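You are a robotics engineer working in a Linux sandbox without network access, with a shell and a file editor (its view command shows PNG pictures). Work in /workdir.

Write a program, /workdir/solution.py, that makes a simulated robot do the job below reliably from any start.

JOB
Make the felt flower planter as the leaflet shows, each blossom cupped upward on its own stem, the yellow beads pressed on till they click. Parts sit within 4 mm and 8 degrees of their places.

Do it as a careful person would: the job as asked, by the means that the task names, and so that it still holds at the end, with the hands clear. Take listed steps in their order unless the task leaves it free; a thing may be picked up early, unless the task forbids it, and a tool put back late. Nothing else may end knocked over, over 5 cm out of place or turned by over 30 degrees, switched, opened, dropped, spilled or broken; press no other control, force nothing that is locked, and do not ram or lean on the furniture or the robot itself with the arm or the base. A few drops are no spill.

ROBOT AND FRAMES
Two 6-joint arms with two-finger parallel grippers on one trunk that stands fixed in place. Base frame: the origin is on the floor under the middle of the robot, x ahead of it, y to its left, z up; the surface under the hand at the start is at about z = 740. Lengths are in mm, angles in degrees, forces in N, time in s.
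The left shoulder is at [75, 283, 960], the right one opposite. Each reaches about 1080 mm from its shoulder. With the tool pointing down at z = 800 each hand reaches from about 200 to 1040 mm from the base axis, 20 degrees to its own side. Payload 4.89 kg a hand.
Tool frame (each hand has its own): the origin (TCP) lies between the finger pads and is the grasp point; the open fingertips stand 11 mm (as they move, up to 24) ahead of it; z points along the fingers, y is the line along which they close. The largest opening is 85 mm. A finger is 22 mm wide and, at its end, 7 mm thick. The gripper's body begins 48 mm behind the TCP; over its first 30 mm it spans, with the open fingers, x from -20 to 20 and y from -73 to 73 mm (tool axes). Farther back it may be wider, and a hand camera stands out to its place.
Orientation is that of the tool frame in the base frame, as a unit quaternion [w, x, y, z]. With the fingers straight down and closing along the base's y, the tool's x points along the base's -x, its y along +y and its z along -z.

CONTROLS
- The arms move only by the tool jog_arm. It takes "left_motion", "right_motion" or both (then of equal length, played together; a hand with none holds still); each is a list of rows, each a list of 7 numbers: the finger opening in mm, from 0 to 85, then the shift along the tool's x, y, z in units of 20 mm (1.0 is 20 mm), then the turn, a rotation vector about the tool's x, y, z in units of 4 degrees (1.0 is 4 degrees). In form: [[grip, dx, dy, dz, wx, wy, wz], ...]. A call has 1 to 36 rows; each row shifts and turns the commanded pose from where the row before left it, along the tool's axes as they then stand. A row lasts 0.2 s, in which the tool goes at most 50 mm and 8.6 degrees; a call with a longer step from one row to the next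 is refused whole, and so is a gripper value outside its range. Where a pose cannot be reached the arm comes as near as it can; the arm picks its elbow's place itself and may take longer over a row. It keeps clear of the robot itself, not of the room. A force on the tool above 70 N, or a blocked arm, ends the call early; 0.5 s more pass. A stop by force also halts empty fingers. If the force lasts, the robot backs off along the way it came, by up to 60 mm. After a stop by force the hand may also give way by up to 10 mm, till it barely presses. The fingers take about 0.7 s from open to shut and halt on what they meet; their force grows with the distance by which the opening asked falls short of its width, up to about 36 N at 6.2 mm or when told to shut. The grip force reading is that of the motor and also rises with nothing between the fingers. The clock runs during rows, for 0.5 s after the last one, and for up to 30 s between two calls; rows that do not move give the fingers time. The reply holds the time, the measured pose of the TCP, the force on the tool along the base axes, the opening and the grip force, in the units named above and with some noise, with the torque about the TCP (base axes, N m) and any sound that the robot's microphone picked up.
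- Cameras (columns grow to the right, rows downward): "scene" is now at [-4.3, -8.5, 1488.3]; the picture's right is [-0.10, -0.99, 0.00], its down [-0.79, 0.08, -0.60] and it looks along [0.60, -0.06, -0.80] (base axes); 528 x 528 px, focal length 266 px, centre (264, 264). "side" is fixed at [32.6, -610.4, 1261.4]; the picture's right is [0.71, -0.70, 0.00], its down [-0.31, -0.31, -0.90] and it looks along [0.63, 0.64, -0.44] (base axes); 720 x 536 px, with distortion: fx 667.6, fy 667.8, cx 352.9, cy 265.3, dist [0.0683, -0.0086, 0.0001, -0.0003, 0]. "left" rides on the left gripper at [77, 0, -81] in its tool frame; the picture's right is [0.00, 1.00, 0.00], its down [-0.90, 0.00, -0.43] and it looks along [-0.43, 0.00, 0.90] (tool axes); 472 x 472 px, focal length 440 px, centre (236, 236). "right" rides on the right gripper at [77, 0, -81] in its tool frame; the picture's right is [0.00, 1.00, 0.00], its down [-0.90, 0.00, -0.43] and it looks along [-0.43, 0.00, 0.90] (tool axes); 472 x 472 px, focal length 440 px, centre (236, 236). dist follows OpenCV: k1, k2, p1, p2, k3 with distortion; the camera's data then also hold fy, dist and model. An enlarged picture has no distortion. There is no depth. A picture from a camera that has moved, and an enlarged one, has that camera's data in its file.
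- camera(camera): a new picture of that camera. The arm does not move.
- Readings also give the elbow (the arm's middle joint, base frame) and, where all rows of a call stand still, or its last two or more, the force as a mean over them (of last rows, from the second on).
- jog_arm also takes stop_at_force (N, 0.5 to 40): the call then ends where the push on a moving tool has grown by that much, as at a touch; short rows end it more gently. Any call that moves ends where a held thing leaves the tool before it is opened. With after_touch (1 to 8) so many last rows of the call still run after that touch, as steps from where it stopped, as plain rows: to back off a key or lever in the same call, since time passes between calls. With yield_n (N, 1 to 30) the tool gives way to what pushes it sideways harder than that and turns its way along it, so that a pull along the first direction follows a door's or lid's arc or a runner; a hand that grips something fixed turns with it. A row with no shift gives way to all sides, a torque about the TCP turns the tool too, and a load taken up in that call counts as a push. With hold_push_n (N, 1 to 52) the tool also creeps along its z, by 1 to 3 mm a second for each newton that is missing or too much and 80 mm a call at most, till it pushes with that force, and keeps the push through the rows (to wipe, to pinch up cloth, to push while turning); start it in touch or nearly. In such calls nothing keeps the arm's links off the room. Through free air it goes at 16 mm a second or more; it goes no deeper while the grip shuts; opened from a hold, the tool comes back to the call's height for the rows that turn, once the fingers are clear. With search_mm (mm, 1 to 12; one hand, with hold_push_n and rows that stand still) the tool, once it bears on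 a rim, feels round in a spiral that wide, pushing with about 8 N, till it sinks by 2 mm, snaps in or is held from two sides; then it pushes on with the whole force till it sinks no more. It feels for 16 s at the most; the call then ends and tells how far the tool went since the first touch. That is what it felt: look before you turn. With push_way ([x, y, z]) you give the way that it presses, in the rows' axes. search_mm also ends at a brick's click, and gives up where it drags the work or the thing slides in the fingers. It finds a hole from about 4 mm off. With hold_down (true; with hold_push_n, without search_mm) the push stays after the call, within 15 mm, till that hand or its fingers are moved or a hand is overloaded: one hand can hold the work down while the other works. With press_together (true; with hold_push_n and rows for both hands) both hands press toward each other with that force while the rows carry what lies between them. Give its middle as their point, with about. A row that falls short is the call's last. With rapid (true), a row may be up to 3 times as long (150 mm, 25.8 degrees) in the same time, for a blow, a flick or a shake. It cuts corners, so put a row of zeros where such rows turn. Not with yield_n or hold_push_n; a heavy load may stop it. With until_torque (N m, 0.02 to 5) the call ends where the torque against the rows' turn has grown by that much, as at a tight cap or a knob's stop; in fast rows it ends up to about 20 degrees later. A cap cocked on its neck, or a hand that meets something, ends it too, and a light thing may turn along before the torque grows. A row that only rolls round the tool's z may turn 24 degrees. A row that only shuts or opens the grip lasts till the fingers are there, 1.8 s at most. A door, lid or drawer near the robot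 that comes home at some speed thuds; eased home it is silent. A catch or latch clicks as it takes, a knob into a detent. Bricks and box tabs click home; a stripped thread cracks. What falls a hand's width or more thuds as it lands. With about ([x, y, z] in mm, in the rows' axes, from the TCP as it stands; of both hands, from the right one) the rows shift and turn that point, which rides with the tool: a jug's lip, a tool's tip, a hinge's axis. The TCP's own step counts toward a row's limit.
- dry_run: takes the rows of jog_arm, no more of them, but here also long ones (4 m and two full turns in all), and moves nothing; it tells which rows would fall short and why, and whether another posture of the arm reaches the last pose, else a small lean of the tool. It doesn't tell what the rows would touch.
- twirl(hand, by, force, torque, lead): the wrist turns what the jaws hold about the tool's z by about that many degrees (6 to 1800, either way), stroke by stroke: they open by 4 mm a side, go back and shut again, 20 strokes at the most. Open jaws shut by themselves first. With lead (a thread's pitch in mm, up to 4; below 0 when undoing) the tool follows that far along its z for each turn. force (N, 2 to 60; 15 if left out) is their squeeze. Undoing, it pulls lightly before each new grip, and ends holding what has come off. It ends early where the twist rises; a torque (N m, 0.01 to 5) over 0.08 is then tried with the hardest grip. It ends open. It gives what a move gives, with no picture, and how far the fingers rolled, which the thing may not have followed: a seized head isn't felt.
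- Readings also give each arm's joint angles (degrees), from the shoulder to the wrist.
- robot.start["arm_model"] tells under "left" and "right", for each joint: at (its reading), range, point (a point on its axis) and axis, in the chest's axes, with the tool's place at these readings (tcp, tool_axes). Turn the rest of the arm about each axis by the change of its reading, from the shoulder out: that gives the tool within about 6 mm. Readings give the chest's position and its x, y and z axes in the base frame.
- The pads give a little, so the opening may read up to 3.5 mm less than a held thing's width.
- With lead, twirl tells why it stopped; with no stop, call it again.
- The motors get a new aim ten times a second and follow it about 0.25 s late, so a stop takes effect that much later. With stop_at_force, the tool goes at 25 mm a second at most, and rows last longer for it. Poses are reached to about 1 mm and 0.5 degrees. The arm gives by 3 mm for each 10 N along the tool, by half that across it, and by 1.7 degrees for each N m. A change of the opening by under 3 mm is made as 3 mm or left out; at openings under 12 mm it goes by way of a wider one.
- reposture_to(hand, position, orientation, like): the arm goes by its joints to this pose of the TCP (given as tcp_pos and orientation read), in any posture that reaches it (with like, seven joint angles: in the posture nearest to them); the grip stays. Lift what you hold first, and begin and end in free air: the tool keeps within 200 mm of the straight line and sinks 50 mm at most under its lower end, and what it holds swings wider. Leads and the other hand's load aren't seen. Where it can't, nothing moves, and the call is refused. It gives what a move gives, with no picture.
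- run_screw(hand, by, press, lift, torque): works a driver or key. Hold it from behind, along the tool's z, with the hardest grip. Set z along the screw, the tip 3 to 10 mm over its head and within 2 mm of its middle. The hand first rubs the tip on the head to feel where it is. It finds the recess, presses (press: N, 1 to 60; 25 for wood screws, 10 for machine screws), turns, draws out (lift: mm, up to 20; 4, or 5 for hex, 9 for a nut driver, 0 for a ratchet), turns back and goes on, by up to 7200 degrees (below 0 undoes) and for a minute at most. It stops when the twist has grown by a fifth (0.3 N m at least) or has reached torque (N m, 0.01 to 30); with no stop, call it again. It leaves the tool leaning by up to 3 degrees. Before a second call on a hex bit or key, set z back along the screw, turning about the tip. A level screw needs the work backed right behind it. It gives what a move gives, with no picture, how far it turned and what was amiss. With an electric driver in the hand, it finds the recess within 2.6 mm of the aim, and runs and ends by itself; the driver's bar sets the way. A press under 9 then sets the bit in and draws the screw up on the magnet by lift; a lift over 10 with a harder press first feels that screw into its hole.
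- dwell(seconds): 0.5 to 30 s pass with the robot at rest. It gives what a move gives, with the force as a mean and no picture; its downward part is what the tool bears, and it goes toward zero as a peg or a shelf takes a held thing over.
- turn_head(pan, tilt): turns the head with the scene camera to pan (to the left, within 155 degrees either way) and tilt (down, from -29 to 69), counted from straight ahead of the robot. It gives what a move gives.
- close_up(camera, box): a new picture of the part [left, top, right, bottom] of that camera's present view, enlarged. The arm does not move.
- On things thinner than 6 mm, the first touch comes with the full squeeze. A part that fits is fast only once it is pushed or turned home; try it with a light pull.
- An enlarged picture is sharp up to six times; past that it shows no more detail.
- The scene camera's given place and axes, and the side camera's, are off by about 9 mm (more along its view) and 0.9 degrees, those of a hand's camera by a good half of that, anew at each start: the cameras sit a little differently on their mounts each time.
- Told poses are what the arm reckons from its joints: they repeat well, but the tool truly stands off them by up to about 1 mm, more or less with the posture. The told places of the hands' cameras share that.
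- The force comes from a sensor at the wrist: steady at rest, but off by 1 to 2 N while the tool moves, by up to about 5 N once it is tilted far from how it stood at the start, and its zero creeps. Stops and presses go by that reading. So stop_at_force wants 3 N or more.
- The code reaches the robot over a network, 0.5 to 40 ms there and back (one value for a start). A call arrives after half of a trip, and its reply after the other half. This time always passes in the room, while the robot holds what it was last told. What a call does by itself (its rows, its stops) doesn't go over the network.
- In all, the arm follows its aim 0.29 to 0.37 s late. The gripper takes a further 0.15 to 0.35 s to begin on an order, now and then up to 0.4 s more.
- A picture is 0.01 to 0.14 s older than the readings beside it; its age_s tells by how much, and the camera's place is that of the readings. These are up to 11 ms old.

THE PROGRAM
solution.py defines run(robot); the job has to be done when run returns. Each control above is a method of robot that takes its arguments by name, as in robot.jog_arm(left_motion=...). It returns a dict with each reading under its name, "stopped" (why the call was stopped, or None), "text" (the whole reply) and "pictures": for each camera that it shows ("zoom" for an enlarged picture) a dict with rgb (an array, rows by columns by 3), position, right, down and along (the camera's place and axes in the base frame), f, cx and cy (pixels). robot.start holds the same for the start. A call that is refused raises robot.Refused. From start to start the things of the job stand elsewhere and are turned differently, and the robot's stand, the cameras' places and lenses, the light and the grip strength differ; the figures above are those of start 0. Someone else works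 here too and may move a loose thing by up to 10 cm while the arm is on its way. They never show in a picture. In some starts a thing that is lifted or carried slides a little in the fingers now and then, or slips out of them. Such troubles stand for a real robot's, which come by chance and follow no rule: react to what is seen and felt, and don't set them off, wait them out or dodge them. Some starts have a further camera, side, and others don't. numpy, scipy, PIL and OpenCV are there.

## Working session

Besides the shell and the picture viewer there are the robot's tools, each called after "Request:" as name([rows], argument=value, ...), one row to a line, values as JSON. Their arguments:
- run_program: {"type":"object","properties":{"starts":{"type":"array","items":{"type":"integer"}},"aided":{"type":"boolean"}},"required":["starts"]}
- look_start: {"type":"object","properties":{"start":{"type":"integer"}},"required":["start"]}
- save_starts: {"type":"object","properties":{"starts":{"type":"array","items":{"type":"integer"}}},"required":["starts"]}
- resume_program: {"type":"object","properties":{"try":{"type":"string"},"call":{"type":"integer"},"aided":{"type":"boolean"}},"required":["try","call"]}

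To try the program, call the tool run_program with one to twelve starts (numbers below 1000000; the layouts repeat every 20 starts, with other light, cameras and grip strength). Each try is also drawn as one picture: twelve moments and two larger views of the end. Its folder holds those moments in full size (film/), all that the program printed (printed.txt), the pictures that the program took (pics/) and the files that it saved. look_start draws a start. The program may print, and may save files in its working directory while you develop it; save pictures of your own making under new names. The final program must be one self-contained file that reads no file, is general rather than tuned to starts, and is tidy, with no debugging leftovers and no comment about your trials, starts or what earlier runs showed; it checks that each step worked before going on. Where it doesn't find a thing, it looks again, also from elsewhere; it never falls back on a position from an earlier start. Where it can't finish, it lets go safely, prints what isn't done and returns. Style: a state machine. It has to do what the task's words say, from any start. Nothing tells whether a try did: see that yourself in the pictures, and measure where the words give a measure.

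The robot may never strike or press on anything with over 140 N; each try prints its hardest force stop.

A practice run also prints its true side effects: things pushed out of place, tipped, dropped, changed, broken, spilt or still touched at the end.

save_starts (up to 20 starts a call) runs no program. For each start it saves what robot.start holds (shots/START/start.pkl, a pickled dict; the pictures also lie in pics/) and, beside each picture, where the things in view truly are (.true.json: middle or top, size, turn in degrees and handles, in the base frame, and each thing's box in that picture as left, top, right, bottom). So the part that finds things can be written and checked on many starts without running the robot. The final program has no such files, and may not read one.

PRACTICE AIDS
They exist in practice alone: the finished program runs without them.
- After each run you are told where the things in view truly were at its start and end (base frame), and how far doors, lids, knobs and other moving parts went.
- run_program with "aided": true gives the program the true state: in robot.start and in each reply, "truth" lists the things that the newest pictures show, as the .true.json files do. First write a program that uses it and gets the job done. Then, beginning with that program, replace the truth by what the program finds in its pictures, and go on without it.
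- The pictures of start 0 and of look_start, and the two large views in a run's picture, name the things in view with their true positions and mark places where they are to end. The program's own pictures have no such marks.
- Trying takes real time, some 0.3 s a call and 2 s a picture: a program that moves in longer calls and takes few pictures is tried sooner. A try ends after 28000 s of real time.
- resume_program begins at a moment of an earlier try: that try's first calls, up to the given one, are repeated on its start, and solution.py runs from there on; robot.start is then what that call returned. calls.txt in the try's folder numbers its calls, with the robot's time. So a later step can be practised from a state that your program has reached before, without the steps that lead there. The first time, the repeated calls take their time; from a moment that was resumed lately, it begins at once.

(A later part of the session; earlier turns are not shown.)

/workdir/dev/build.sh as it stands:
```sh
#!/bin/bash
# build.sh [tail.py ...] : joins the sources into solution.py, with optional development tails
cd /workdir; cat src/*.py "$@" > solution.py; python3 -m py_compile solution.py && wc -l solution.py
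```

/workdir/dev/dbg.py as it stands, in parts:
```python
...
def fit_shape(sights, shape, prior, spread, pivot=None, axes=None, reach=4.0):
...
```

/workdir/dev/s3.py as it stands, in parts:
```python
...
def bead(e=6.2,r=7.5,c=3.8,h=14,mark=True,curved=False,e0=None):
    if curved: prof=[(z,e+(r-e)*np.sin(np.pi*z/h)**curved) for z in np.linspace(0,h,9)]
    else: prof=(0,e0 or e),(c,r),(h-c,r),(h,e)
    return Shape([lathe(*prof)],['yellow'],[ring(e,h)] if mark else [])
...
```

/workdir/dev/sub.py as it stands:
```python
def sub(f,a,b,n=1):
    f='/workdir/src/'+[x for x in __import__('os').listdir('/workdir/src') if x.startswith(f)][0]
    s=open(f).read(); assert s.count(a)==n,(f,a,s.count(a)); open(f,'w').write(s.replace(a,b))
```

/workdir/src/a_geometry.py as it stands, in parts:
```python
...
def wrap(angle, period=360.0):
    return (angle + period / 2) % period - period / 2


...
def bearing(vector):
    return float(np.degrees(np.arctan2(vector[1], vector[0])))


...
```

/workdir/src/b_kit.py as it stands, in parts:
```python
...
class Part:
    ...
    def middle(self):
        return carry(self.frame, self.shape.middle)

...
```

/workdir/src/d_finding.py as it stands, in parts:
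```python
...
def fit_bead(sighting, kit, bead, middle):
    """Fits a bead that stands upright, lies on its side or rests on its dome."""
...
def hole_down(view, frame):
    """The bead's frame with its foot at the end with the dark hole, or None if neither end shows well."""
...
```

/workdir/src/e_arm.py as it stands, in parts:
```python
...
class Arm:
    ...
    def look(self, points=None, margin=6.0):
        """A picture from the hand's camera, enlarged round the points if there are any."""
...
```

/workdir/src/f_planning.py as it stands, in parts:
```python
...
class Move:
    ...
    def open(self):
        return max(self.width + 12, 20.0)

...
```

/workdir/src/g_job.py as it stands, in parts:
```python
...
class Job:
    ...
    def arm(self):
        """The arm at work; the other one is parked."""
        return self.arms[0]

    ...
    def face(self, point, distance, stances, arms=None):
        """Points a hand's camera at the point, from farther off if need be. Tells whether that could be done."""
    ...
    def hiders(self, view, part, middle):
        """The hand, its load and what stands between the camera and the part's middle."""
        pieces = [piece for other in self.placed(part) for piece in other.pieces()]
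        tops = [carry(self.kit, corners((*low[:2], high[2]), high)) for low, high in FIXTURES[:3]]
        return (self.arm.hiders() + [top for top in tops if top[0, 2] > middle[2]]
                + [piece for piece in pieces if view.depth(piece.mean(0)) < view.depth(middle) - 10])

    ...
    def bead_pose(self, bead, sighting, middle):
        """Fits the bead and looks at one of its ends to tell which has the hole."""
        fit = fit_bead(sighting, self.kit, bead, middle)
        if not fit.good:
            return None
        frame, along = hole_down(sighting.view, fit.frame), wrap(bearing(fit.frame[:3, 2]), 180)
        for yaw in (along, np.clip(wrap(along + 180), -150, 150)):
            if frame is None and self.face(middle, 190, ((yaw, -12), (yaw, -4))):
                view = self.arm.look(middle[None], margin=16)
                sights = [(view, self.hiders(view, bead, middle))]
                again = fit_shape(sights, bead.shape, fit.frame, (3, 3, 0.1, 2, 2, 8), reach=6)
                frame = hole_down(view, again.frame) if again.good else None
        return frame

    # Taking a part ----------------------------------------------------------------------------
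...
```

View /workdir/dev/m.png

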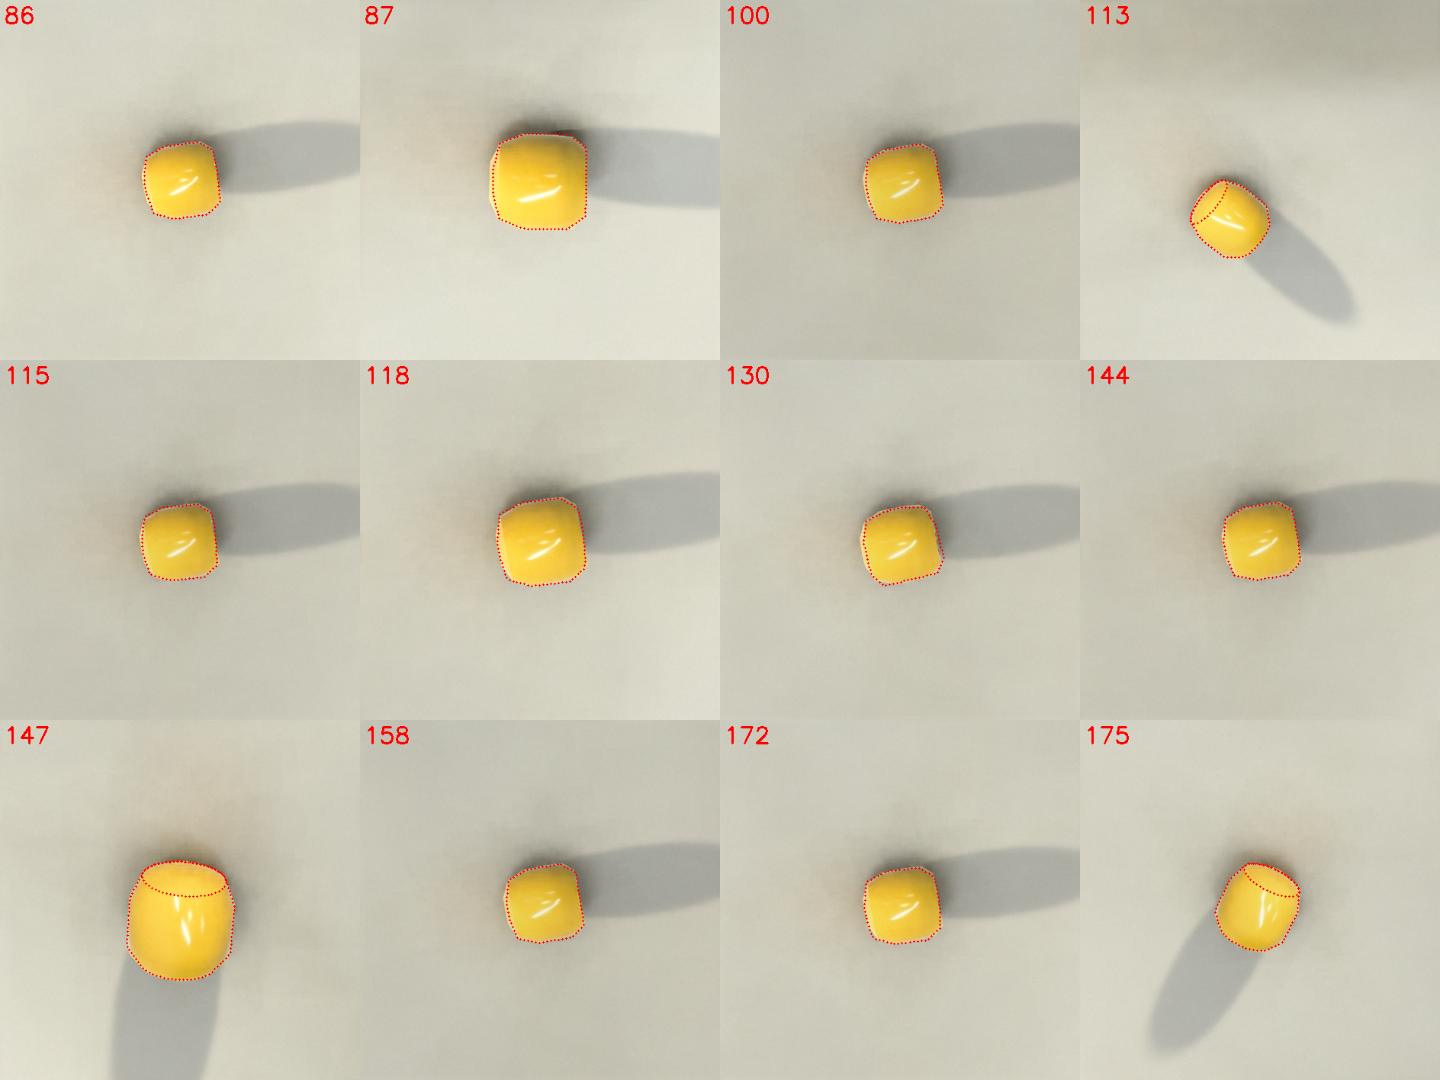

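```bash
cd /workdir; cat > /tmp/e.py <<'E'
exec(open('/workdir/dev/sub.py').read())
sub('g', '''        """Fits the bead and looks at one of its ends to tell which has the hole."""
        fit = fit_bead(sighting, self.kit, bead, middle)
        if not fit.good:
            return None
        frame, along = hole_down(sighting.view, fit.frame), wrap(bearing(fit.frame[:3, 2]), 180)
        for yaw in (along, np.clip(wrap(along + 180), -150, 150)):
            if frame is None and self.face(middle, 190, ((yaw, -12), (yaw, -4))):
                view = self.arm.look(middle[None], margin=16)
                sights = [(view, self.hiders(view, bead, middle))]
                again = fit_shape(sights, bead.shape, fit.frame, (3, 3, 0.1, 2, 2, 8), reach=6)
                frame = hole_down(view, again.frame) if again.good else None
        return frame
''', '''        """Fits the bead and looks at one of its ends to tell which has the hole; failing that, its outline tells."""
        fit = fit_bead(sighting, self.kit, bead, middle)
        if not fit.good:
            return None
        frame, again, along = hole_down(sighting.view, fit.frame), fit, wrap(bearing(fit.frame[:3, 2]), 180)
        for yaw in (along, np.clip(wrap(along + 180), -150, 150)):
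            if frame is None and self.face(middle, 190, ((yaw, -12), (yaw, -4))):
                view = self.arm.look(middle[None], margin=16)
                sights = [(view, self.hiders(view, bead, middle))]
                again = fit_shape(sights, bead.shape, fit.frame, (3, 3, 0.1, 2, 2, 8), reach=6)
                frame = hole_down(view, again.frame) if again.good else None
        return again.frame if frame is None and again.good else frame
''')
E
python3 /tmp/e.py; dev/build.sh dev/dbg.py dev/t12.py; cat src/f_planning.py
```

```text
2348 solution.py
# ---------------------------------------------------------------------------------------------
# Room to move
# ---------------------------------------------------------------------------------------------

WRIST_RADIUS, HANDS_APART = 62.0, 260.0
HOLDER_POINTS = np.vstack([ring(radius, z, 8) + spot for spot in HOLDERS['large'] + HOLDERS['small']
                           for radius, z in ((6, -5), (6, 0), (2, 4), (2, 8))]
                          + [ring(2, z, 4) + spot for spot in BEAD_PEGS for z in (3, 7)])


def box_gap(points, boxes, weights=(1, 1, 1)):
    """The least distance between the points and the boxes; below zero inside one."""
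    gaps = np.maximum(boxes[:, 0] - points[:, None], points[:, None] - boxes[:, 1]) * weights
    return float((np.linalg.norm(gaps.clip(0), axis=2) + gaps.max(2).clip(max=0)).min(initial=np.inf))


@lru_cache(maxsize=None)
def hand_model(opening):
    """The hand's boxes and points on them."""
    boxes = hand_boxes(opening)
    return boxes, np.array([point for box in boxes for point in itertools.product(*np.linspace(*box, 3).T)])


class Room:
    """Tells how much room a hand and its load have among the fixtures, the leaflet and some points."""

    def __init__(self, kit, points, leaflet):
        self.to_kit, self.leaflet = inverse(kit), leaflet
        edge = leaflet.points(leaflet.end, np.arange(0, LEAFLET_HEIGHT, 8))
        self.points = np.vstack([carry(kit, HOLDER_POINTS), carry(kit, edge), *points])
        self.tree = cKDTree(self.points)
        self.reached = {}

    def from_fixtures(self, points):
        """Heights are known better than places, so a gap beneath the points counts for more."""
        local = carry(self.to_kit, points)
        return min(box_gap(local, FIXTURES, (1, 1, 2.5)), self.leaflet.gap(local))

    def for_points(self, points):
        return min(self.tree.query(points)[0].min(), self.from_fixtures(points))

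    def beside(self, points):
        """How far the points of a lying part are from what rises beside it."""
        local = carry(self.to_kit, points)
        walls = FIXTURES[FIXTURES[:, 1, 2] > local[:, 2].min() + 4]
        return min(self.tree.query(points)[0].min(), box_gap(local, walls))

    def for_hand(self, tool, opening):
        boxes, points = hand_model(round(opening))
        near = self.points[self.tree.query_ball_point(carry(tool, (0, 0, -70)), 150)]
        return min(box_gap(carry(inverse(tool), near), boxes), self.from_fixtures(carry(tool, points)))

    def for_arm(self, arm, tool):
        room = self.for_hand(tool, max(arm.gap, arm.grip))
        if arm.load:
            load = carry(tool @ arm.hold, arm.load.shape.points)
            room = min(room, self.for_points(np.vstack([load, load - Z * SLIDES[arm.load.kind]])))
        return room

    def reaches(self, arm, tool):
        """Whether the arm reaches the pose with its wrist clear, and away from the parked hand."""
        solution = arm.linkage.solve(inverse(arm.bias) @ tool)
        if solution is None or any(alike(tool, other) for other in arm.unreached):
            return False
        wrist = solution[1][3:]
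        from_parked = np.vstack([wrist, place(tool)])[:, :2] - place(arm.parking)[:2] * (1, -1)
        if np.linalg.norm(from_parked, axis=1).min() < HANDS_APART:
            return False
        skin = (wrist[:, None] + WRIST_RADIUS * np.r_[np.eye(3), -np.eye(3)]).reshape(-1, 3)
        return self.tree.query(wrist)[0].min() > WRIST_RADIUS and self.from_fixtures(skin) > 0

    def reaches_down(self, arm, tool):
        """Whether the arm reaches the pose and can come down to it from above and behind."""
        key = arm.name, tool.tobytes()
        if key not in self.reached:
            self.reached[key] = all(self.reaches(arm, hovering(tool, *way)) for way in ((30, 130), (0, 130), (0, 0)))
        return self.reached[key]

    def route(self, arm, target):
        """Tool poses up, across and down to the target, as low as is safe."""
        start = arm.aim
        ends = min(self.for_arm(arm, start), self.for_arm(arm, target))
        ways = [(start, target, min(ends - 0.5, 14.0))] if ends > 5 else []
        for level in max(start[2, 3], target[2, 3]) + np.arange(0, 260, 15):
            ways.append((raised(start, level - start[2, 3]), raised(target, level - target[2, 3]), 14.0))
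        for first, last, needed in ways:
            if (all(self.for_arm(arm, tool) >= needed for tool in [first] + between(first, last, 12))
                    and all(self.reaches(arm, tool) for tool in between(first, last, 80)[::-2])):
                legs = [between(a, b, 40) + [b] for a, b in ((start, first), (first, last), (last, target))
                        if not np.allclose(a, b, atol=1e-3)]
                return sum(legs, []) or [target]
        raise Trouble(f'the {arm.name} arm has no clear way')


# ---------------------------------------------------------------------------------------------
# Grasps
# ---------------------------------------------------------------------------------------------

PICK_TILTS = (0, -14, 14, -28, 28, -40, 42, 52, 62)
PUT_TILTS = (-48, -38, -28, -14, 0, 14, 28, 42, 52, 62, 68)
# Where on a pad a part may be held: how far behind its tip, and how far from its middle line.
PAD_SPOTS = ((8, 0), (5.5, 0), (3.3, 0), (1.3, 0),
             (6, -5), (6, 5), (3.3, -6.5), (3.3, 6.5), (2.2, -8.5), (2.2, 8.5), (1, -9.8), (1, 9.8))


@dataclass
class Move:
    """A way to take a part: the frames it may be taken in and put down in, and how the fingers hold it.

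    hold is the part's pose in the tool's frame, and width what lies between the pads.
    """

    sources: list
    goals: Iterable
    hold: np.ndarray
    width: float
    cost: float = 0.0
    home: bool = True

    @property
    def open(self):
        return max(self.width + 12, 20.0)

    @property
    def release(self):
        return max(self.width + 7, 16.0)


@dataclass
class Plan:
    """Which arm makes which move, from where to where."""

    arm: Arm
    move: Move
    source: np.ndarray
    goal: np.ndarray
    cost: float

    @property
    def pick(self):
        return self.source @ inverse(self.move.hold)


def gripping(at_pads, width, depth, aside):
    """The tool pose that has the point at_pads so far behind the fingertips and off the pads' middle line."""
    return at_pads @ shift(-aside, 0, depth - tip_reach(width))


def spun(frame, period):
    """The frames that a part of this period can't be told from."""
    return [frame @ turn(Z * spin) for spin in np.arange(0, 360, period or 15)]


def moves_upright(part, home):
    """The ways to take an upright part along its axis to its place."""
    def move(width, height, depth, spin=0.0, off_axis=0.0, aside=0.0, tilt=0.0, cost=0.0):
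        tool = gripping(tool_pose(turn(Z * spin)[:3, 1] * off_axis + Z * height, spin, tilt), width, depth, aside)
        return Move(spun(part.frame, part.period), spun(home, part.period), inverse(tool), width, cost + abs(tilt) / 5)

    if part.kind == 'leaf':
        return [move(4, 48, 10, spin=90)]
    if part.kind == 'stem':
        return [move(16, part.shape.top - PIN - 6, 14, tilt=tilt) for tilt in (0, 14, 26)]
    if part.kind == 'bead':
        return [move(2 * BEAD_RADIUS, BEAD_HEIGHT / 2, 3, aside=aside, cost=abs(aside) / 2) for aside in (0, -6, 6)]
    # One pad meets one petal of a blossom and the other meets two.
    middle, radius = PETALS[part.kind][:2]
    one, two = middle + radius, middle * np.cos(np.radians(36)) + radius
    height = 2.0 if part.kind == 'large' else 4.6
    return [move(one + two, height + higher, 0, spin, side * (one - two) / 2, cost=3 * higher)
            for higher in (0, 3.5) for spin, side in ((0, -1), (180, 1))]


def grip_lines(part):
    """Where else the pads can meet the part: a point and a direction in its frame, the width there and a cost."""
    up = part.frame[2, :3]
    across = ring(1, count=24)[:12] @ part.frame[:3, :3]
    if abs(up[2]) < 0.98:
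        across = [carry(turn(Z * roll), unit(np.cross(Z, up))) for roll in (0, -26, 26)]
    if part.kind == 'leaf':
        return ([(Z * 45, Y, 24.5, 0), (Z * 48, X, 4, 0)]
                + [(Z * z, way, width, cost) for z, width, cost in ((19, 12, 3), (7, 6, 6)) for way in across])
    if part.kind == 'stem':
        seat = part.shape.top - PIN
        return [(Z * z, way, width, cost) for z, width, cost in ((seat - 6, 16, 0), (seat - 38, 8, 0.5), (25, 8, 3))
                for way in across]
    if part.kind == 'bead':
        return ([(part.shape.middle, way, 2 * BEAD_RADIUS, 0) for way in across]
                + [(part.shape.middle, Z, BEAD_HEIGHT, 3)])
    # Across the two petals that flank a third.
    middle, radius, curve, rise = PETALS[part.kind]
    along, half = middle * np.cos(np.radians(72)), middle * np.sin(np.radians(72)) + radius
    height = rise + curve * (along ** 2 + half ** 2) + 0.5
    return [(carry(petal, (along, 0, height)), petal[:3, 1], 2 * half, 0) for petal in spun(turn(Z * -90), 72)]


def holds(part, room):
    """The ways in which the fingers have room to take the part as it lies, as moves that have no goal yet."""
    found = []
    for (point, way, width, cost), side, tilt in itertools.product(grip_lines(part), (1, -1), PICK_TILTS):
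        way = side * part.frame[:3, :3] @ way
        if abs(way[2]) > 0.65:
            continue
        # Felt that is taken by its rim may lie a little aslant between level fingers.
        if width > 20 and abs(way[2]) < 0.3:
            width, way = width * length(way[:2]), unit(way * (1, 1, 0))
        down = unit(np.cross(way, np.cross(way, Z)))
        at_pads = pose(carry(part.frame, point), np.c_[np.cross(way, down), way, down]) @ turn(Y * tilt)
        for depth, aside in PAD_SPOTS:
            tool = gripping(at_pads, width, depth, aside)
            move = Move([part.frame], [], inverse(tool) @ part.frame, width,
                        cost + 7 / min(depth, 11 - abs(aside)) + abs(tilt) / 60 + 4 * abs(way[2]))
            if (room.for_hand(tool, width) > 1 and any(rate_stands(room, move.sources, move.hold, move.open))
                    and box_gap(carry(move.hold, part.shape.points), hand_model(round(width + 4))[0]) > 0):
                found.append(move)
    return found


def moves_tilted(part, moves, home):
    """Those of the holds that take a leaf or a stem to its hole with its foot in the camera's sight."""
    return [replace(move, goals=spun(home, part.period), cost=move.cost + 6 * move.hold[0, 2] ** 2)
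            for move in moves if move.hold[0, 2] < 0.1 and move.hold[2, 2] < -0.6]


def laying_cost(part, slope):
    """A leaf or a stem is best laid flat, and anything else is best stood upright."""
    if part.pegged:
        return abs(slope - 90) / 4
    if part.blossom:
        # Short of standing on its rim, a blossom topples onto its foot.
        return slope / 15 + 15 * (slope > 90) + 0.8 * max(slope - 80, 0)
    # A bead that topples rolls away, so one that can't be stood up is laid on its side for a new grip.
    return slope / 4 if slope < 23 else 9 + abs(slope - 90) / 2


def moves_aside(part, moves, spots):
    """The ways to put the part down on a spare spot."""
    def goals(frame):
        # What doesn't stand has its axis along the board's edge, which leaves room for a leaning hand.
        yaws = np.arange(0, 360, 30) if lean(frame) < 30 else np.array([-90, 90]) - bearing(frame[:3, 2])
        return (spot @ turn(Z * yaw) @ frame for spot in spots for yaw in yaws)

    def laid(move, tilt):
        tool = tool_pose((0, 0, 0), 0, tilt)
        frame = tool @ move.hold
        lowest = carry(frame, part.shape.points)[:, 2].min()
        fall = max(lowest - carry(tool, hand_model(round(move.width))[1])[:, 2].min() + 0.6, 0)
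        frame = pose((*-carry(frame, part.shape.middle)[:2], fall - lowest)) @ frame
        cost = move.cost + laying_cost(part, lean(frame)) + abs(tilt) / 60 + fall * (0.3 if part.blossom else 1.5)
        return replace(move, goals=goals(frame), cost=cost, home=False)

    return [best for move in moves
            for best in sorted((laid(move, tilt) for tilt in PUT_TILTS), key=lambda each: each.cost)[:2]]


def rate_stands(room, frames, hold, opening):
    """The frames at which the hand has room to come down on the part, each with its tool pose and a cost."""
    for frame in frames:
        tool = frame @ inverse(hold)
        if tool[2, 2] < -0.3 and abs(yaw_of(tool)) < 166:
            gap = room.for_hand(tool, opening)
            if gap > 1:
                gap = min(gap, *(room.for_hand(raised(tool, by), opening) for by in (12, 25, 45, 70, 100)))
            if gap > 1:
                yield frame, tool, 12 / min(gap, 10) + max(abs(yaw_of(tool)) - 110, 0) / 30


class Planner:
    """Chooses among moves. The first arm is preferred; variety adds chance to the costs, for trying another way."""

    def __init__(self, arms, pick_room, put_room, variety=0.0):
        self.arms, self.pick_room, self.put_room, self.variety = arms, pick_room, put_room, variety

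    def chance(self):
        return RANDOM.uniform(0, self.variety)

    def plan(self, move):
        """The cheapest way for an arm to make the move, or None."""
        picks = list(rate_stands(self.pick_room, move.sources, move.hold, move.open))
        if not any(self.pick_room.reaches_down(arm, pick) for _, pick, _ in picks for arm in self.arms):
            return None
        puts, options = rate_stands(self.put_room, move.goals, move.hold, move.release), []
        for (source, pick, pick_cost), (goal, put, put_cost) in itertools.product(picks, puts):
            cost = move.cost + pick_cost + put_cost + abs(yaw_of(put) - yaw_of(pick)) / 120
            for rank, arm in enumerate(self.arms):
                way = length(place(pick) - place(arm.parking)) / 400 + abs(yaw_of(pick) - yaw_of(arm.aim)) / 240
                options.append((Plan(arm, move, source, goal, cost + way + 0.4 * rank + self.chance()), pick, put))
        for plan, pick, put in sorted(options, key=lambda option: option[0].cost):
            if self.pick_room.reaches_down(plan.arm, pick) and self.put_room.reaches_down(plan.arm, put):
                return plan
        return None

    def best(self, moves):
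        """The best of the first few moves that can be made, cheapest first, or None."""
        plans = map(self.plan, sorted(moves, key=lambda move: move.cost + self.chance()))
        return min(itertools.islice(filter(None, plans), 6), key=lambda plan: plan.cost + self.chance(), default=None)


# ---------------------------------------------------------------------------------------------
# Pushing a part out of a tight spot
# ---------------------------------------------------------------------------------------------

# The tool's yaw against the stroke, and its tilt: a fingertip pushes with its back, or pokes with its edge.
PUSH_STANCES = ([(side, tilt) for tilt in (0, 15, -15, 30, -30) for side in (90, -90)]
                + [(0, -30), (0, -45), (0, -60), (180, 30), (180, 50), (180, 70)])


def room_to_grip(part, stroke, room):
    """The most room that open, upright fingers would have at the part after this shift."""
    lines = [(carry(part.frame, point) + stroke, part.frame[:3, :3] @ way, width)
             for point, way, width, _ in grip_lines(part)]
    return max((room.for_hand(gripping(tool_pose(point + Z * 4, bearing(way) + side), width, 0, 0), width + 12)
                for point, way, width in lines if abs(way[2]) < 0.3 for side in (90, -90)), default=0.0)


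def clearing_shifts(part, room, variety):
    """The directions and lengths that are free to a lying part, those first that leave most room to grip it."""
    points, axis = part.points(), unit(part.frame[:3, 2] * (1, 1, 0))
    lengthwise = [axis, -axis] if part.pegged else []
    tightest, rated = min(room.beside(points), 4) - 1.5, []
    for way in lengthwise + list(ring(1, count=16)):
        # A long part goes straight only when it is pushed from one end.
        cost = 3 * length(np.cross(way, axis)) * bool(lengthwise) + RANDOM.uniform(0, variety)
        for size in itertools.takewhile(lambda size: room.beside(points + way * size) > tightest, range(6, 200, 6)):
            grip = np.clip(room_to_grip(part, way * size, room), -4, 8)
            rated.append((cost + abs(size - 40) / 40 - grip, tuple(way), size))
    return [entry[1:] for entry in sorted(rated)]


def stands_behind(part, way):
    """Tool poses in which the shut fingertips stand just behind the part, and just over what that lies on."""
    def gap(tool):
        return box_gap(carry(inverse(tool), points), fingers)

    points, fingers, on_hand = part.points(), finger_boxes(0), hand_model(0)[1]
    for (side, tilt), aside in itertools.product(PUSH_STANCES, (0, 4, -4, 8, -8)):
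        tool = tool_pose(part.middle() + np.cross(Z, way) * aside, bearing(way) + side, tilt)
        tool = gripping(tool, 0, 0, -6 * np.sign(tilt))
        tool = raised(tool, points[:, 2].min() + 1.2 - carry(tool, on_hand[on_hand[:, 2] > 0])[:, 2].min())
        while gap(tool) < 3:
            tool = pose(-3 * way) @ tool
        if abs(yaw_of(tool)) < 166 and gap(pose(12 * way) @ tool) < -1.5:
            yield tool


def plan_push(arms, part, room, variety):
    """An arm and its tool poses for a push: over the start, at the start, at the end and over that. Or None."""
    def clear(*poses):
        return all(room.for_hand(tool, 0) > 1.5 for a, b in zip(poses, poses[1:]) for tool in between(b, a, 10) + [b])

    def withdrawn(tool):
        return tool @ shift(z=-60)

    @lru_cache(maxsize=None)
    def starts(way):
        return [tool for tool in stands_behind(part, np.array(way))
                if clear(raised(withdrawn(tool), 90), withdrawn(tool), tool)]

    for way, size in clearing_shifts(part, room, variety):
        for start in starts(way):
            end = pose(np.multiply(way, size + 5)) @ start
            path = withdrawn(start), start, end, pose(np.multiply(way, -5)) @ withdrawn(end)
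            if clear(end, start) and clear(end, path[-1], raised(path[-1], 90)):
                for arm in arms:
                    if all(room.reaches_down(arm, tool) for tool in path):
                        return arm, path
    return None
```

Request:
run_program(starts=[5])

```text
start 5: the program ran to its end; ended at 455 s after 265 calls; force stops 0; side effects: none; picture: runs/030_start5/film.png
truly, at the start (base frame, mm): short stem middle [690.0, 160.0, 802.0], turned -90.0 degrees; felt leaf middle [690.0, -60.0, 786.0], turned -90.0 degrees; large purple blossom middle [520.0, 141.0, 764.0], turned -90.0 degrees; small white blossom middle [590.0, -429.0, 764.0], turned -90.0 degrees; long stem middle [690.0, 112.0, 819.0], turned -90.0 degrees; felt leaf middle [690.0, -120.0, 786.0], turned -90.0 degrees; large pink blossom middle [608.0, 141.0, 764.0], turned -90.0 degrees; small purple blossom middle [515.0, -351.0, 764.0], turned -90.0 degrees; short stem middle [690.0, 16.0, 802.0], turned -90.0 degrees; felt leaf middle [690.0, -180.0, 786.0], turned -90.0 degrees; large blue blossom middle [520.0, 53.0, 764.0], turned -90.0 degrees; small pink blossom middle [590.0, -351.0, 764.0], turned -90.0 degrees; long stem middle [690.0, 64.0, 819.0], turned -90.0 degrees; felt leaf middle [690.0, -240.0, 786.0], turned -90.0 degrees; large white blossom middle [608.0, 53.0, 764.0], turned -90.0 degrees; small blue blossom middle [515.0, -429.0, 764.0], turned -90.0 degrees
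truly, at the end (base frame, mm): short stem middle [690.0, 160.0, 802.0], turned -90.0 degrees; felt leaf middle [690.0, -60.0, 786.0], turned -90.0 degrees; large purple blossom middle [520.0, 141.0, 764.0], turned -90.0 degrees; small white blossom middle [590.0, -429.0, 764.0], turned -90.0 degrees; long stem middle [690.0, 112.0, 819.0], turned -90.0 degrees; felt leaf middle [690.0, -120.0, 786.0], turned -90.0 degrees; large pink blossom middle [608.0, 141.0, 764.0], turned -90.0 degrees; small purple blossom middle [515.0, -351.0, 764.0], turned -90.0 degrees; short stem middle [690.0, 16.0, 802.0], turned -90.0 degrees; felt leaf middle [690.0, -180.0, 786.0], turned -90.0 degrees; large blue blossom middle [520.0, 53.0, 764.0], turned -90.0 degrees; small pink blossom middle [375.0, -271.0, 745.0], turned -102.0 degrees; long stem middle [690.0, 64.0, 819.0], turned -90.0 degrees; felt leaf middle [690.0, -240.0, 786.0], turned -90.0 degrees; large white blossom middle [608.0, 53.0, 764.0], turned -90.0 degrees; small blue blossom middle [515.0, -429.0, 764.0], turned -90.0 degrees
HID small pink blossom of flower 3
bead of flower 2: it is not where it was
bead of flower 2: the fingers met something on the way down
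bead of flower 2: it is not where it was
DROP bead of flower 1
DROP bead of flower 3
DROP bead of flower 2
DROP bead of flower 4
beads [(array([-135., -279.,  -36.]), 0), (array([ 164., -294.,  -27.]), 0), (array([-136., -201.,  -36.]), 0), (array([-135.,   74.,  -36.]), 0)]
Not done: leaf of flower 1, leaf of flower 2, leaf of flower 3, leaf of flower 4, short stem of flower 1, short stem of flower 3, long stem of flower 2, long stem of flower 4, large purple blossom of flower 1, large blue blossom of flower 3, large pink blossom of flower 2, large white blossom of flower 4, small white blossom of flower 1, small pink blossom of flower 3, small purple blossom of flower 2, small blue blossom of flower 4, bead of flower 1, bead of flower 3, bead of flower 2, bead of flower 4
```

```bash
cd /workdir; dev/build.sh dev/dbg.py dev/t0.py; cat dev/t0.py; ls dev; df -h /workdir | tail -1
```

```text
2291 solution.py
KEEP = False
a.png
b.png
base.py
beadgap.py
build.sh
cal0.py
cal1.py
dbg.py
drops.py
kin.py
lib0.py
lib1.py
m.png
m1.png
m13.png
m2.png
mc.py
mc2.py
mc3.py
mc4.py
mont.py
o1.txt
o2.txt
off.py
ratio.py
s10.py
s11.py
s2.py
s20.py
s21.py
s22.py
s3.py
s30.py
s31.py
s32.py
s33.py
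s34.py
s35.py
s36.py
s37.py
s38.py
s4.py
s40.py
s41.py
s5.py
s6.py
s7.py
s8.py
s9.py
scenes.png
shapes0.py
shapes1.py
show.sh
solution_run012.py
stemcases.json
sub.py
t0.py
t1.py
t10.py
t11.py
t12.py
t2.py
t3.py
t4.py
t5.py
t6.py
t7.py
t8.py
t9.py
undefined.py
x1.py
/dev/vda        252G  5.0G   77G   7% /
```

Request:
run_program(starts=[44,45,46,47,48,49])

```text
start 44: the program ran to its end; ended at 573 s after 384 calls; force stops 0; side effects: none; picture: runs/031_start44/film.png
truly, at the start (base frame, mm): short stem middle [740.0, 260.0, 802.0], turned -90.0 degrees; felt leaf middle [740.0, 40.0, 786.0], turned -90.0 degrees; large purple blossom middle [570.0, 241.0, 764.0], turned -90.0 degrees; small white blossom middle [640.0, -329.0, 764.0], turned -90.0 degrees; long stem middle [740.0, 212.0, 819.0], turned -90.0 degrees; felt leaf middle [740.0, -20.0, 786.0], turned -90.0 degrees; large pink blossom middle [658.0, 242.0, 764.0], turned -90.0 degrees; small purple blossom middle [565.0, -251.0, 764.0], turned -90.0 degrees; short stem middle [740.0, 116.0, 802.0], turned -90.0 degrees; felt leaf middle [740.0, -80.0, 786.0], turned -90.0 degrees; large blue blossom middle [570.0, 153.0, 764.0], turned -90.0 degrees; small pink blossom middle [640.0, -251.0, 764.0], turned -90.0 degrees; long stem middle [740.0, 164.0, 819.0], turned -90.0 degrees; felt leaf middle [740.0, -140.0, 786.0], turned -90.0 degrees; large white blossom middle [658.0, 154.0, 764.0], turned -90.0 degrees; small blue blossom middle [565.0, -329.0, 764.0], turned -90.0 degrees
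truly, at the end (base frame, mm): short stem middle [623.0, 55.0, 816.0], turned -90.0 degrees; felt leaf middle [583.0, 55.0, 804.0], turned -90.0 degrees; large purple blossom middle [622.0, 53.0, 858.0], turned -90.0 degrees; small white blossom middle [623.0, 54.0, 861.0], turned -90.0 degrees; long stem middle [623.0, -15.0, 833.0], turned -90.0 degrees; felt leaf middle [583.0, -15.0, 804.0], turned -90.0 degrees; large pink blossom middle [623.0, -17.0, 893.0], turned -90.0 degrees; small purple blossom middle [623.0, -16.0, 896.0], turned -90.0 degrees; short stem middle [623.0, -85.0, 816.0], turned -90.0 degrees; felt leaf middle [583.0, -85.0, 804.0], turned -90.0 degrees; large blue blossom middle [623.0, -86.0, 858.0], turned -90.0 degrees; small pink blossom middle [623.0, -86.0, 861.0], turned -95.0 degrees; long stem middle [623.0, -155.0, 833.0], turned -90.0 degrees; felt leaf middle [583.0, -155.0, 804.0], turned -90.0 degrees; large white blossom middle [623.0, -157.0, 893.0], turned -90.0 degrees; small blue blossom middle [623.0, -156.0, 896.0], turned -90.0 degrees
The planter is finished.

start 45: the program ran to its end; ended at 602 s after 418 calls; force stops 0; side effects: none; picture: runs/031_start45/film.png
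truly, at the start (base frame, mm): short stem middle [690.0, 160.0, 802.0], turned -90.0 degrees; felt leaf middle [690.0, -60.0, 786.0], turned -90.0 degrees; large purple blossom middle [520.0, 141.0, 764.0], turned -90.0 degrees; small white blossom middle [590.0, -429.0, 764.0], turned -90.0 degrees; long stem middle [690.0, 112.0, 819.0], turned -90.0 degrees; felt leaf middle [690.0, -120.0, 786.0], turned -90.0 degrees; large pink blossom middle [608.0, 141.0, 764.0], turned -90.0 degrees; small purple blossom middle [515.0, -351.0, 764.0], turned -90.0 degrees; short stem middle [690.0, 16.0, 802.0], turned -90.0 degrees; felt leaf middle [690.0, -180.0, 786.0], turned -90.0 degrees; large blue blossom middle [520.0, 53.0, 764.0], turned -90.0 degrees; small pink blossom middle [590.0, -351.0, 764.0], turned -90.0 degrees; long stem middle [690.0, 64.0, 819.0], turned -90.0 degrees; felt leaf middle [690.0, -240.0, 786.0], turned -90.0 degrees; large white blossom middle [608.0, 53.0, 764.0], turned -90.0 degrees; small blue blossom middle [515.0, -429.0, 764.0], turned -90.0 degrees
truly, at the end (base frame, mm): short stem middle [573.0, -45.0, 816.0], turned -90.0 degrees; felt leaf middle [533.0, -45.0, 804.0], turned -90.0 degrees; large purple blossom middle [573.0, -47.0, 858.0], turned -90.0 degrees; small white blossom middle [573.0, -47.0, 861.0], turned -89.0 degrees; long stem middle [573.0, -115.0, 833.0], turned -90.0 degrees; felt leaf middle [533.0, -115.0, 804.0], turned -90.0 degrees; large pink blossom middle [573.0, -117.0, 893.0], turned -90.0 degrees; small purple blossom middle [573.0, -116.0, 896.0], turned -90.0 degrees; short stem middle [573.0, -185.0, 816.0], turned -90.0 degrees; felt leaf middle [533.0, -185.0, 804.0], turned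 -90.0 degrees; large blue blossom middle [573.0, -187.0, 858.0], turned -90.0 degrees; small pink blossom middle [573.0, -187.0, 861.0], turned -91.0 degrees; long stem middle [573.0, -255.0, 833.0], turned -90.0 degrees; felt leaf middle [533.0, -255.0, 804.0], turned -90.0 degrees; large white blossom middle [573.0, -257.0, 893.0], turned -90.0 degrees; small blue blossom middle [573.0, -256.0, 896.0], turned -88.0 degrees
large pink blossom of flower 2: it is 4 mm and 2 degrees off
The planter is finished.

start 46: the program ran to its end; ended at 567 s after 386 calls; force stops 0; side effects: none; picture: runs/031_start46/film.png
truly, at the start (base frame, mm): short stem middle [690.0, 310.0, 802.0], turned -90.0 degrees; felt leaf middle [690.0, 90.0, 786.0], turned -90.0 degrees; large purple blossom middle [520.0, 291.0, 764.0], turned -90.0 degrees; small white blossom middle [590.0, -279.0, 764.0], turned -90.0 degrees; long stem middle [690.0, 262.0, 819.0], turned -90.0 degrees; felt leaf middle [690.0, 30.0, 786.0], turned -90.0 degrees; large pink blossom middle [608.0, 291.0, 764.0], turned -90.0 degrees; small purple blossom middle [515.0, -201.0, 764.0], turned -90.0 degrees; short stem middle [690.0, 166.0, 802.0], turned -90.0 degrees; felt leaf middle [690.0, -30.0, 786.0], turned -90.0 degrees; large blue blossom middle [520.0, 203.0, 764.0], turned -90.0 degrees; small pink blossom middle [590.0, -201.0, 764.0], turned -90.0 degrees; long stem middle [690.0, 214.0, 819.0], turned -90.0 degrees; felt leaf middle [690.0, -90.0, 786.0], turned -90.0 degrees; large white blossom middle [608.0, 203.0, 764.0], turned -90.0 degrees; small blue blossom middle [515.0, -279.0, 764.0], turned -90.0 degrees
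truly, at the end (base frame, mm): short stem middle [573.0, 105.0, 816.0], turned -90.0 degrees; felt leaf middle [533.0, 105.0, 804.0], turned -90.0 degrees; large purple blossom middle [573.0, 103.0, 858.0], turned -90.0 degrees; small white blossom middle [573.0, 104.0, 861.0], turned -91.0 degrees; long stem middle [573.0, 35.0, 833.0], turned -90.0 degrees; felt leaf middle [533.0, 35.0, 804.0], turned -91.0 degrees; large pink blossom middle [573.0, 33.0, 893.0], turned -90.0 degrees; small purple blossom middle [573.0, 34.0, 896.0], turned -90.0 degrees; short stem middle [573.0, -35.0, 816.0], turned -91.0 degrees; felt leaf middle [533.0, -35.0, 804.0], turned -90.0 degrees; large blue blossom middle [573.0, -37.0, 858.0], turned -90.0 degrees; small pink blossom middle [573.0, -36.0, 861.0], turned -90.0 degrees; long stem middle [573.0, -105.0, 833.0], turned -89.0 degrees; felt leaf middle [533.0, -105.0, 804.0], turned -91.0 degrees; large white blossom middle [573.0, -106.0, 893.0], turned -90.0 degrees; small blue blossom middle [573.0, -106.0, 896.0], turned -90.0 degrees
The planter is finished.

start 47: the program ran to its end; ended at 553 s after 384 calls; force stops 0; side effects: none; picture: runs/031_start47/film.png
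truly, at the start (base frame, mm): short stem middle [690.0, 310.0, 802.0], turned -90.0 degrees; felt leaf middle [690.0, 90.0, 786.0], turned -90.0 degrees; large purple blossom middle [520.0, 291.0, 764.0], turned -90.0 degrees; small white blossom middle [590.0, -279.0, 764.0], turned -90.0 degrees; long stem middle [690.0, 262.0, 819.0], turned -90.0 degrees; felt leaf middle [690.0, 30.0, 786.0], turned -90.0 degrees; large pink blossom middle [608.0, 291.0, 764.0], turned -90.0 degrees; small purple blossom middle [515.0, -201.0, 764.0], turned -90.0 degrees; short stem middle [690.0, 166.0, 802.0], turned -90.0 degrees; felt leaf middle [690.0, -30.0, 786.0], turned -90.0 degrees; large blue blossom middle [520.0, 203.0, 764.0], turned -90.0 degrees; small pink blossom middle [590.0, -201.0, 764.0], turned -90.0 degrees; long stem middle [690.0, 214.0, 819.0], turned -90.0 degrees; felt leaf middle [690.0, -90.0, 786.0], turned -90.0 degrees; large white blossom middle [608.0, 203.0, 764.0], turned -90.0 degrees; small blue blossom middle [515.0, -279.0, 764.0], turned -90.0 degrees
truly, at the end (base frame, mm): short stem middle [573.0, 105.0, 816.0], turned -90.0 degrees; felt leaf middle [533.0, 105.0, 804.0], turned -89.0 degrees; large purple blossom middle [573.0, 104.0, 858.0], turned -90.0 degrees; small white blossom middle [573.0, 104.0, 861.0], turned -88.0 degrees; long stem middle [573.0, 35.0, 833.0], turned -90.0 degrees; felt leaf middle [533.0, 35.0, 804.0], turned -90.0 degrees; large pink blossom middle [573.0, 33.0, 893.0], turned -90.0 degrees; small purple blossom middle [573.0, 34.0, 896.0], turned -88.0 degrees; short stem middle [573.0, -35.0, 816.0], turned -90.0 degrees; felt leaf middle [533.0, -35.0, 804.0], turned -89.0 degrees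; large blue blossom middle [573.0, -37.0, 858.0], turned -90.0 degrees; small pink blossom middle [573.0, -36.0, 861.0], turned -90.0 degrees; long stem middle [573.0, -105.0, 833.0], turned -90.0 degrees; felt leaf middle [533.0, -105.0, 804.0], turned -90.0 degrees; large white blossom middle [573.0, -107.0, 893.0], turned -90.0 degrees; small blue blossom middle [573.0, -106.0, 896.0], turned -90.0 degrees
The planter is finished.

start 48: the program ran to its end; ended at 590 s after 386 calls; force stops 0; side effects: none; picture: runs/031_start48/film.png
truly, at the start (base frame, mm): short stem middle [740.0, 260.0, 802.0], turned -90.0 degrees; felt leaf middle [740.0, 40.0, 786.0], turned -90.0 degrees; large purple blossom middle [570.0, 241.0, 764.0], turned -90.0 degrees; small white blossom middle [640.0, -329.0, 764.0], turned -90.0 degrees; long stem middle [740.0, 212.0, 819.0], turned -90.0 degrees; felt leaf middle [740.0, -20.0, 786.0], turned -90.0 degrees; large pink blossom middle [658.0, 241.0, 764.0], turned -90.0 degrees; small purple blossom middle [565.0, -251.0, 764.0], turned -90.0 degrees; short stem middle [740.0, 116.0, 802.0], turned -90.0 degrees; felt leaf middle [740.0, -80.0, 786.0], turned -90.0 degrees; large blue blossom middle [570.0, 153.0, 764.0], turned -90.0 degrees; small pink blossom middle [640.0, -251.0, 764.0], turned -90.0 degrees; long stem middle [740.0, 164.0, 819.0], turned -90.0 degrees; felt leaf middle [740.0, -140.0, 786.0], turned -90.0 degrees; large white blossom middle [658.0, 153.0, 764.0], turned -90.0 degrees; small blue blossom middle [565.0, -329.0, 764.0], turned -90.0 degrees
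truly, at the end (base frame, mm): short stem middle [623.0, 55.0, 816.0], turned -90.0 degrees; felt leaf middle [583.0, 55.0, 804.0], turned -90.0 degrees; large purple blossom middle [623.0, 54.0, 858.0], turned -90.0 degrees; small white blossom middle [623.0, 54.0, 861.0], turned -91.0 degrees; long stem middle [623.0, -15.0, 833.0], turned -90.0 degrees; felt leaf middle [583.0, -15.0, 804.0], turned -90.0 degrees; large pink blossom middle [623.0, -17.0, 893.0], turned -90.0 degrees; small purple blossom middle [623.0, -16.0, 896.0], turned -90.0 degrees; short stem middle [623.0, -85.0, 816.0], turned -90.0 degrees; felt leaf middle [583.0, -85.0, 804.0], turned -90.0 degrees; large blue blossom middle [623.0, -87.0, 858.0], turned -90.0 degrees; small pink blossom middle [623.0, -86.0, 861.0], turned -89.0 degrees; long stem middle [623.0, -155.0, 833.0], turned -90.0 degrees; felt leaf middle [583.0, -155.0, 804.0], turned -90.0 degrees; large white blossom middle [623.0, -157.0, 893.0], turned -90.0 degrees; small blue blossom middle [623.0, -156.0, 896.0], turned -89.0 degrees
The planter is finished.

start 49: the program ran to its end; ended at 683 s after 443 calls; force stops 0; side effects: none; picture: runs/031_start49/film.png
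truly, at the start (base frame, mm): short stem middle [790.0, 310.0, 802.0], turned -90.0 degrees; felt leaf middle [790.0, 90.0, 786.0], turned -90.0 degrees; large purple blossom middle [620.0, 291.0, 764.0], turned -90.0 degrees; small white blossom middle [690.0, -279.0, 764.0], turned -90.0 degrees; long stem middle [790.0, 262.0, 819.0], turned -90.0 degrees; felt leaf middle [790.0, 30.0, 786.0], turned -90.0 degrees; large pink blossom middle [708.0, 291.0, 764.0], turned -90.0 degrees; small purple blossom middle [615.0, -201.0, 764.0], turned -90.0 degrees; short stem middle [790.0, 166.0, 802.0], turned -90.0 degrees; felt leaf middle [790.0, -30.0, 786.0], turned -90.0 degrees; large blue blossom middle [620.0, 203.0, 764.0], turned -90.0 degrees; small pink blossom middle [690.0, -201.0, 764.0], turned -90.0 degrees; long stem middle [790.0, 214.0, 819.0], turned -90.0 degrees; felt leaf middle [790.0, -90.0, 786.0], turned -90.0 degrees; large white blossom middle [708.0, 203.0, 764.0], turned -90.0 degrees; small blue blossom middle [615.0, -279.0, 764.0], turned -90.0 degrees
truly, at the end (base frame, mm): short stem middle [673.0, 105.0, 816.0], turned -90.0 degrees; felt leaf middle [633.0, 105.0, 804.0], turned -90.0 degrees; large purple blossom middle [673.0, 103.0, 858.0], turned -90.0 degrees; small white blossom middle [673.0, 104.0, 861.0], turned -90.0 degrees; long stem middle [673.0, 35.0, 833.0], turned -91.0 degrees; felt leaf middle [633.0, 35.0, 804.0], turned -90.0 degrees; large pink blossom middle [673.0, 33.0, 893.0], turned -90.0 degrees; small purple blossom middle [673.0, 34.0, 896.0], turned -90.0 degrees; short stem middle [673.0, -35.0, 816.0], turned -90.0 degrees; felt leaf middle [633.0, -35.0, 804.0], turned -90.0 degrees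; large blue blossom middle [673.0, -36.0, 858.0], turned -90.0 degrees; small pink blossom middle [673.0, -36.0, 861.0], turned -90.0 degrees; long stem middle [673.0, -105.0, 833.0], turned -90.0 degrees; felt leaf middle [633.0, -105.0, 804.0], turned -90.0 degrees; large white blossom middle [673.0, -106.0, 893.0], turned -90.0 degrees; small blue blossom middle [673.0, -106.0, 896.0], turned -90.0 degrees
The planter is finished.
```

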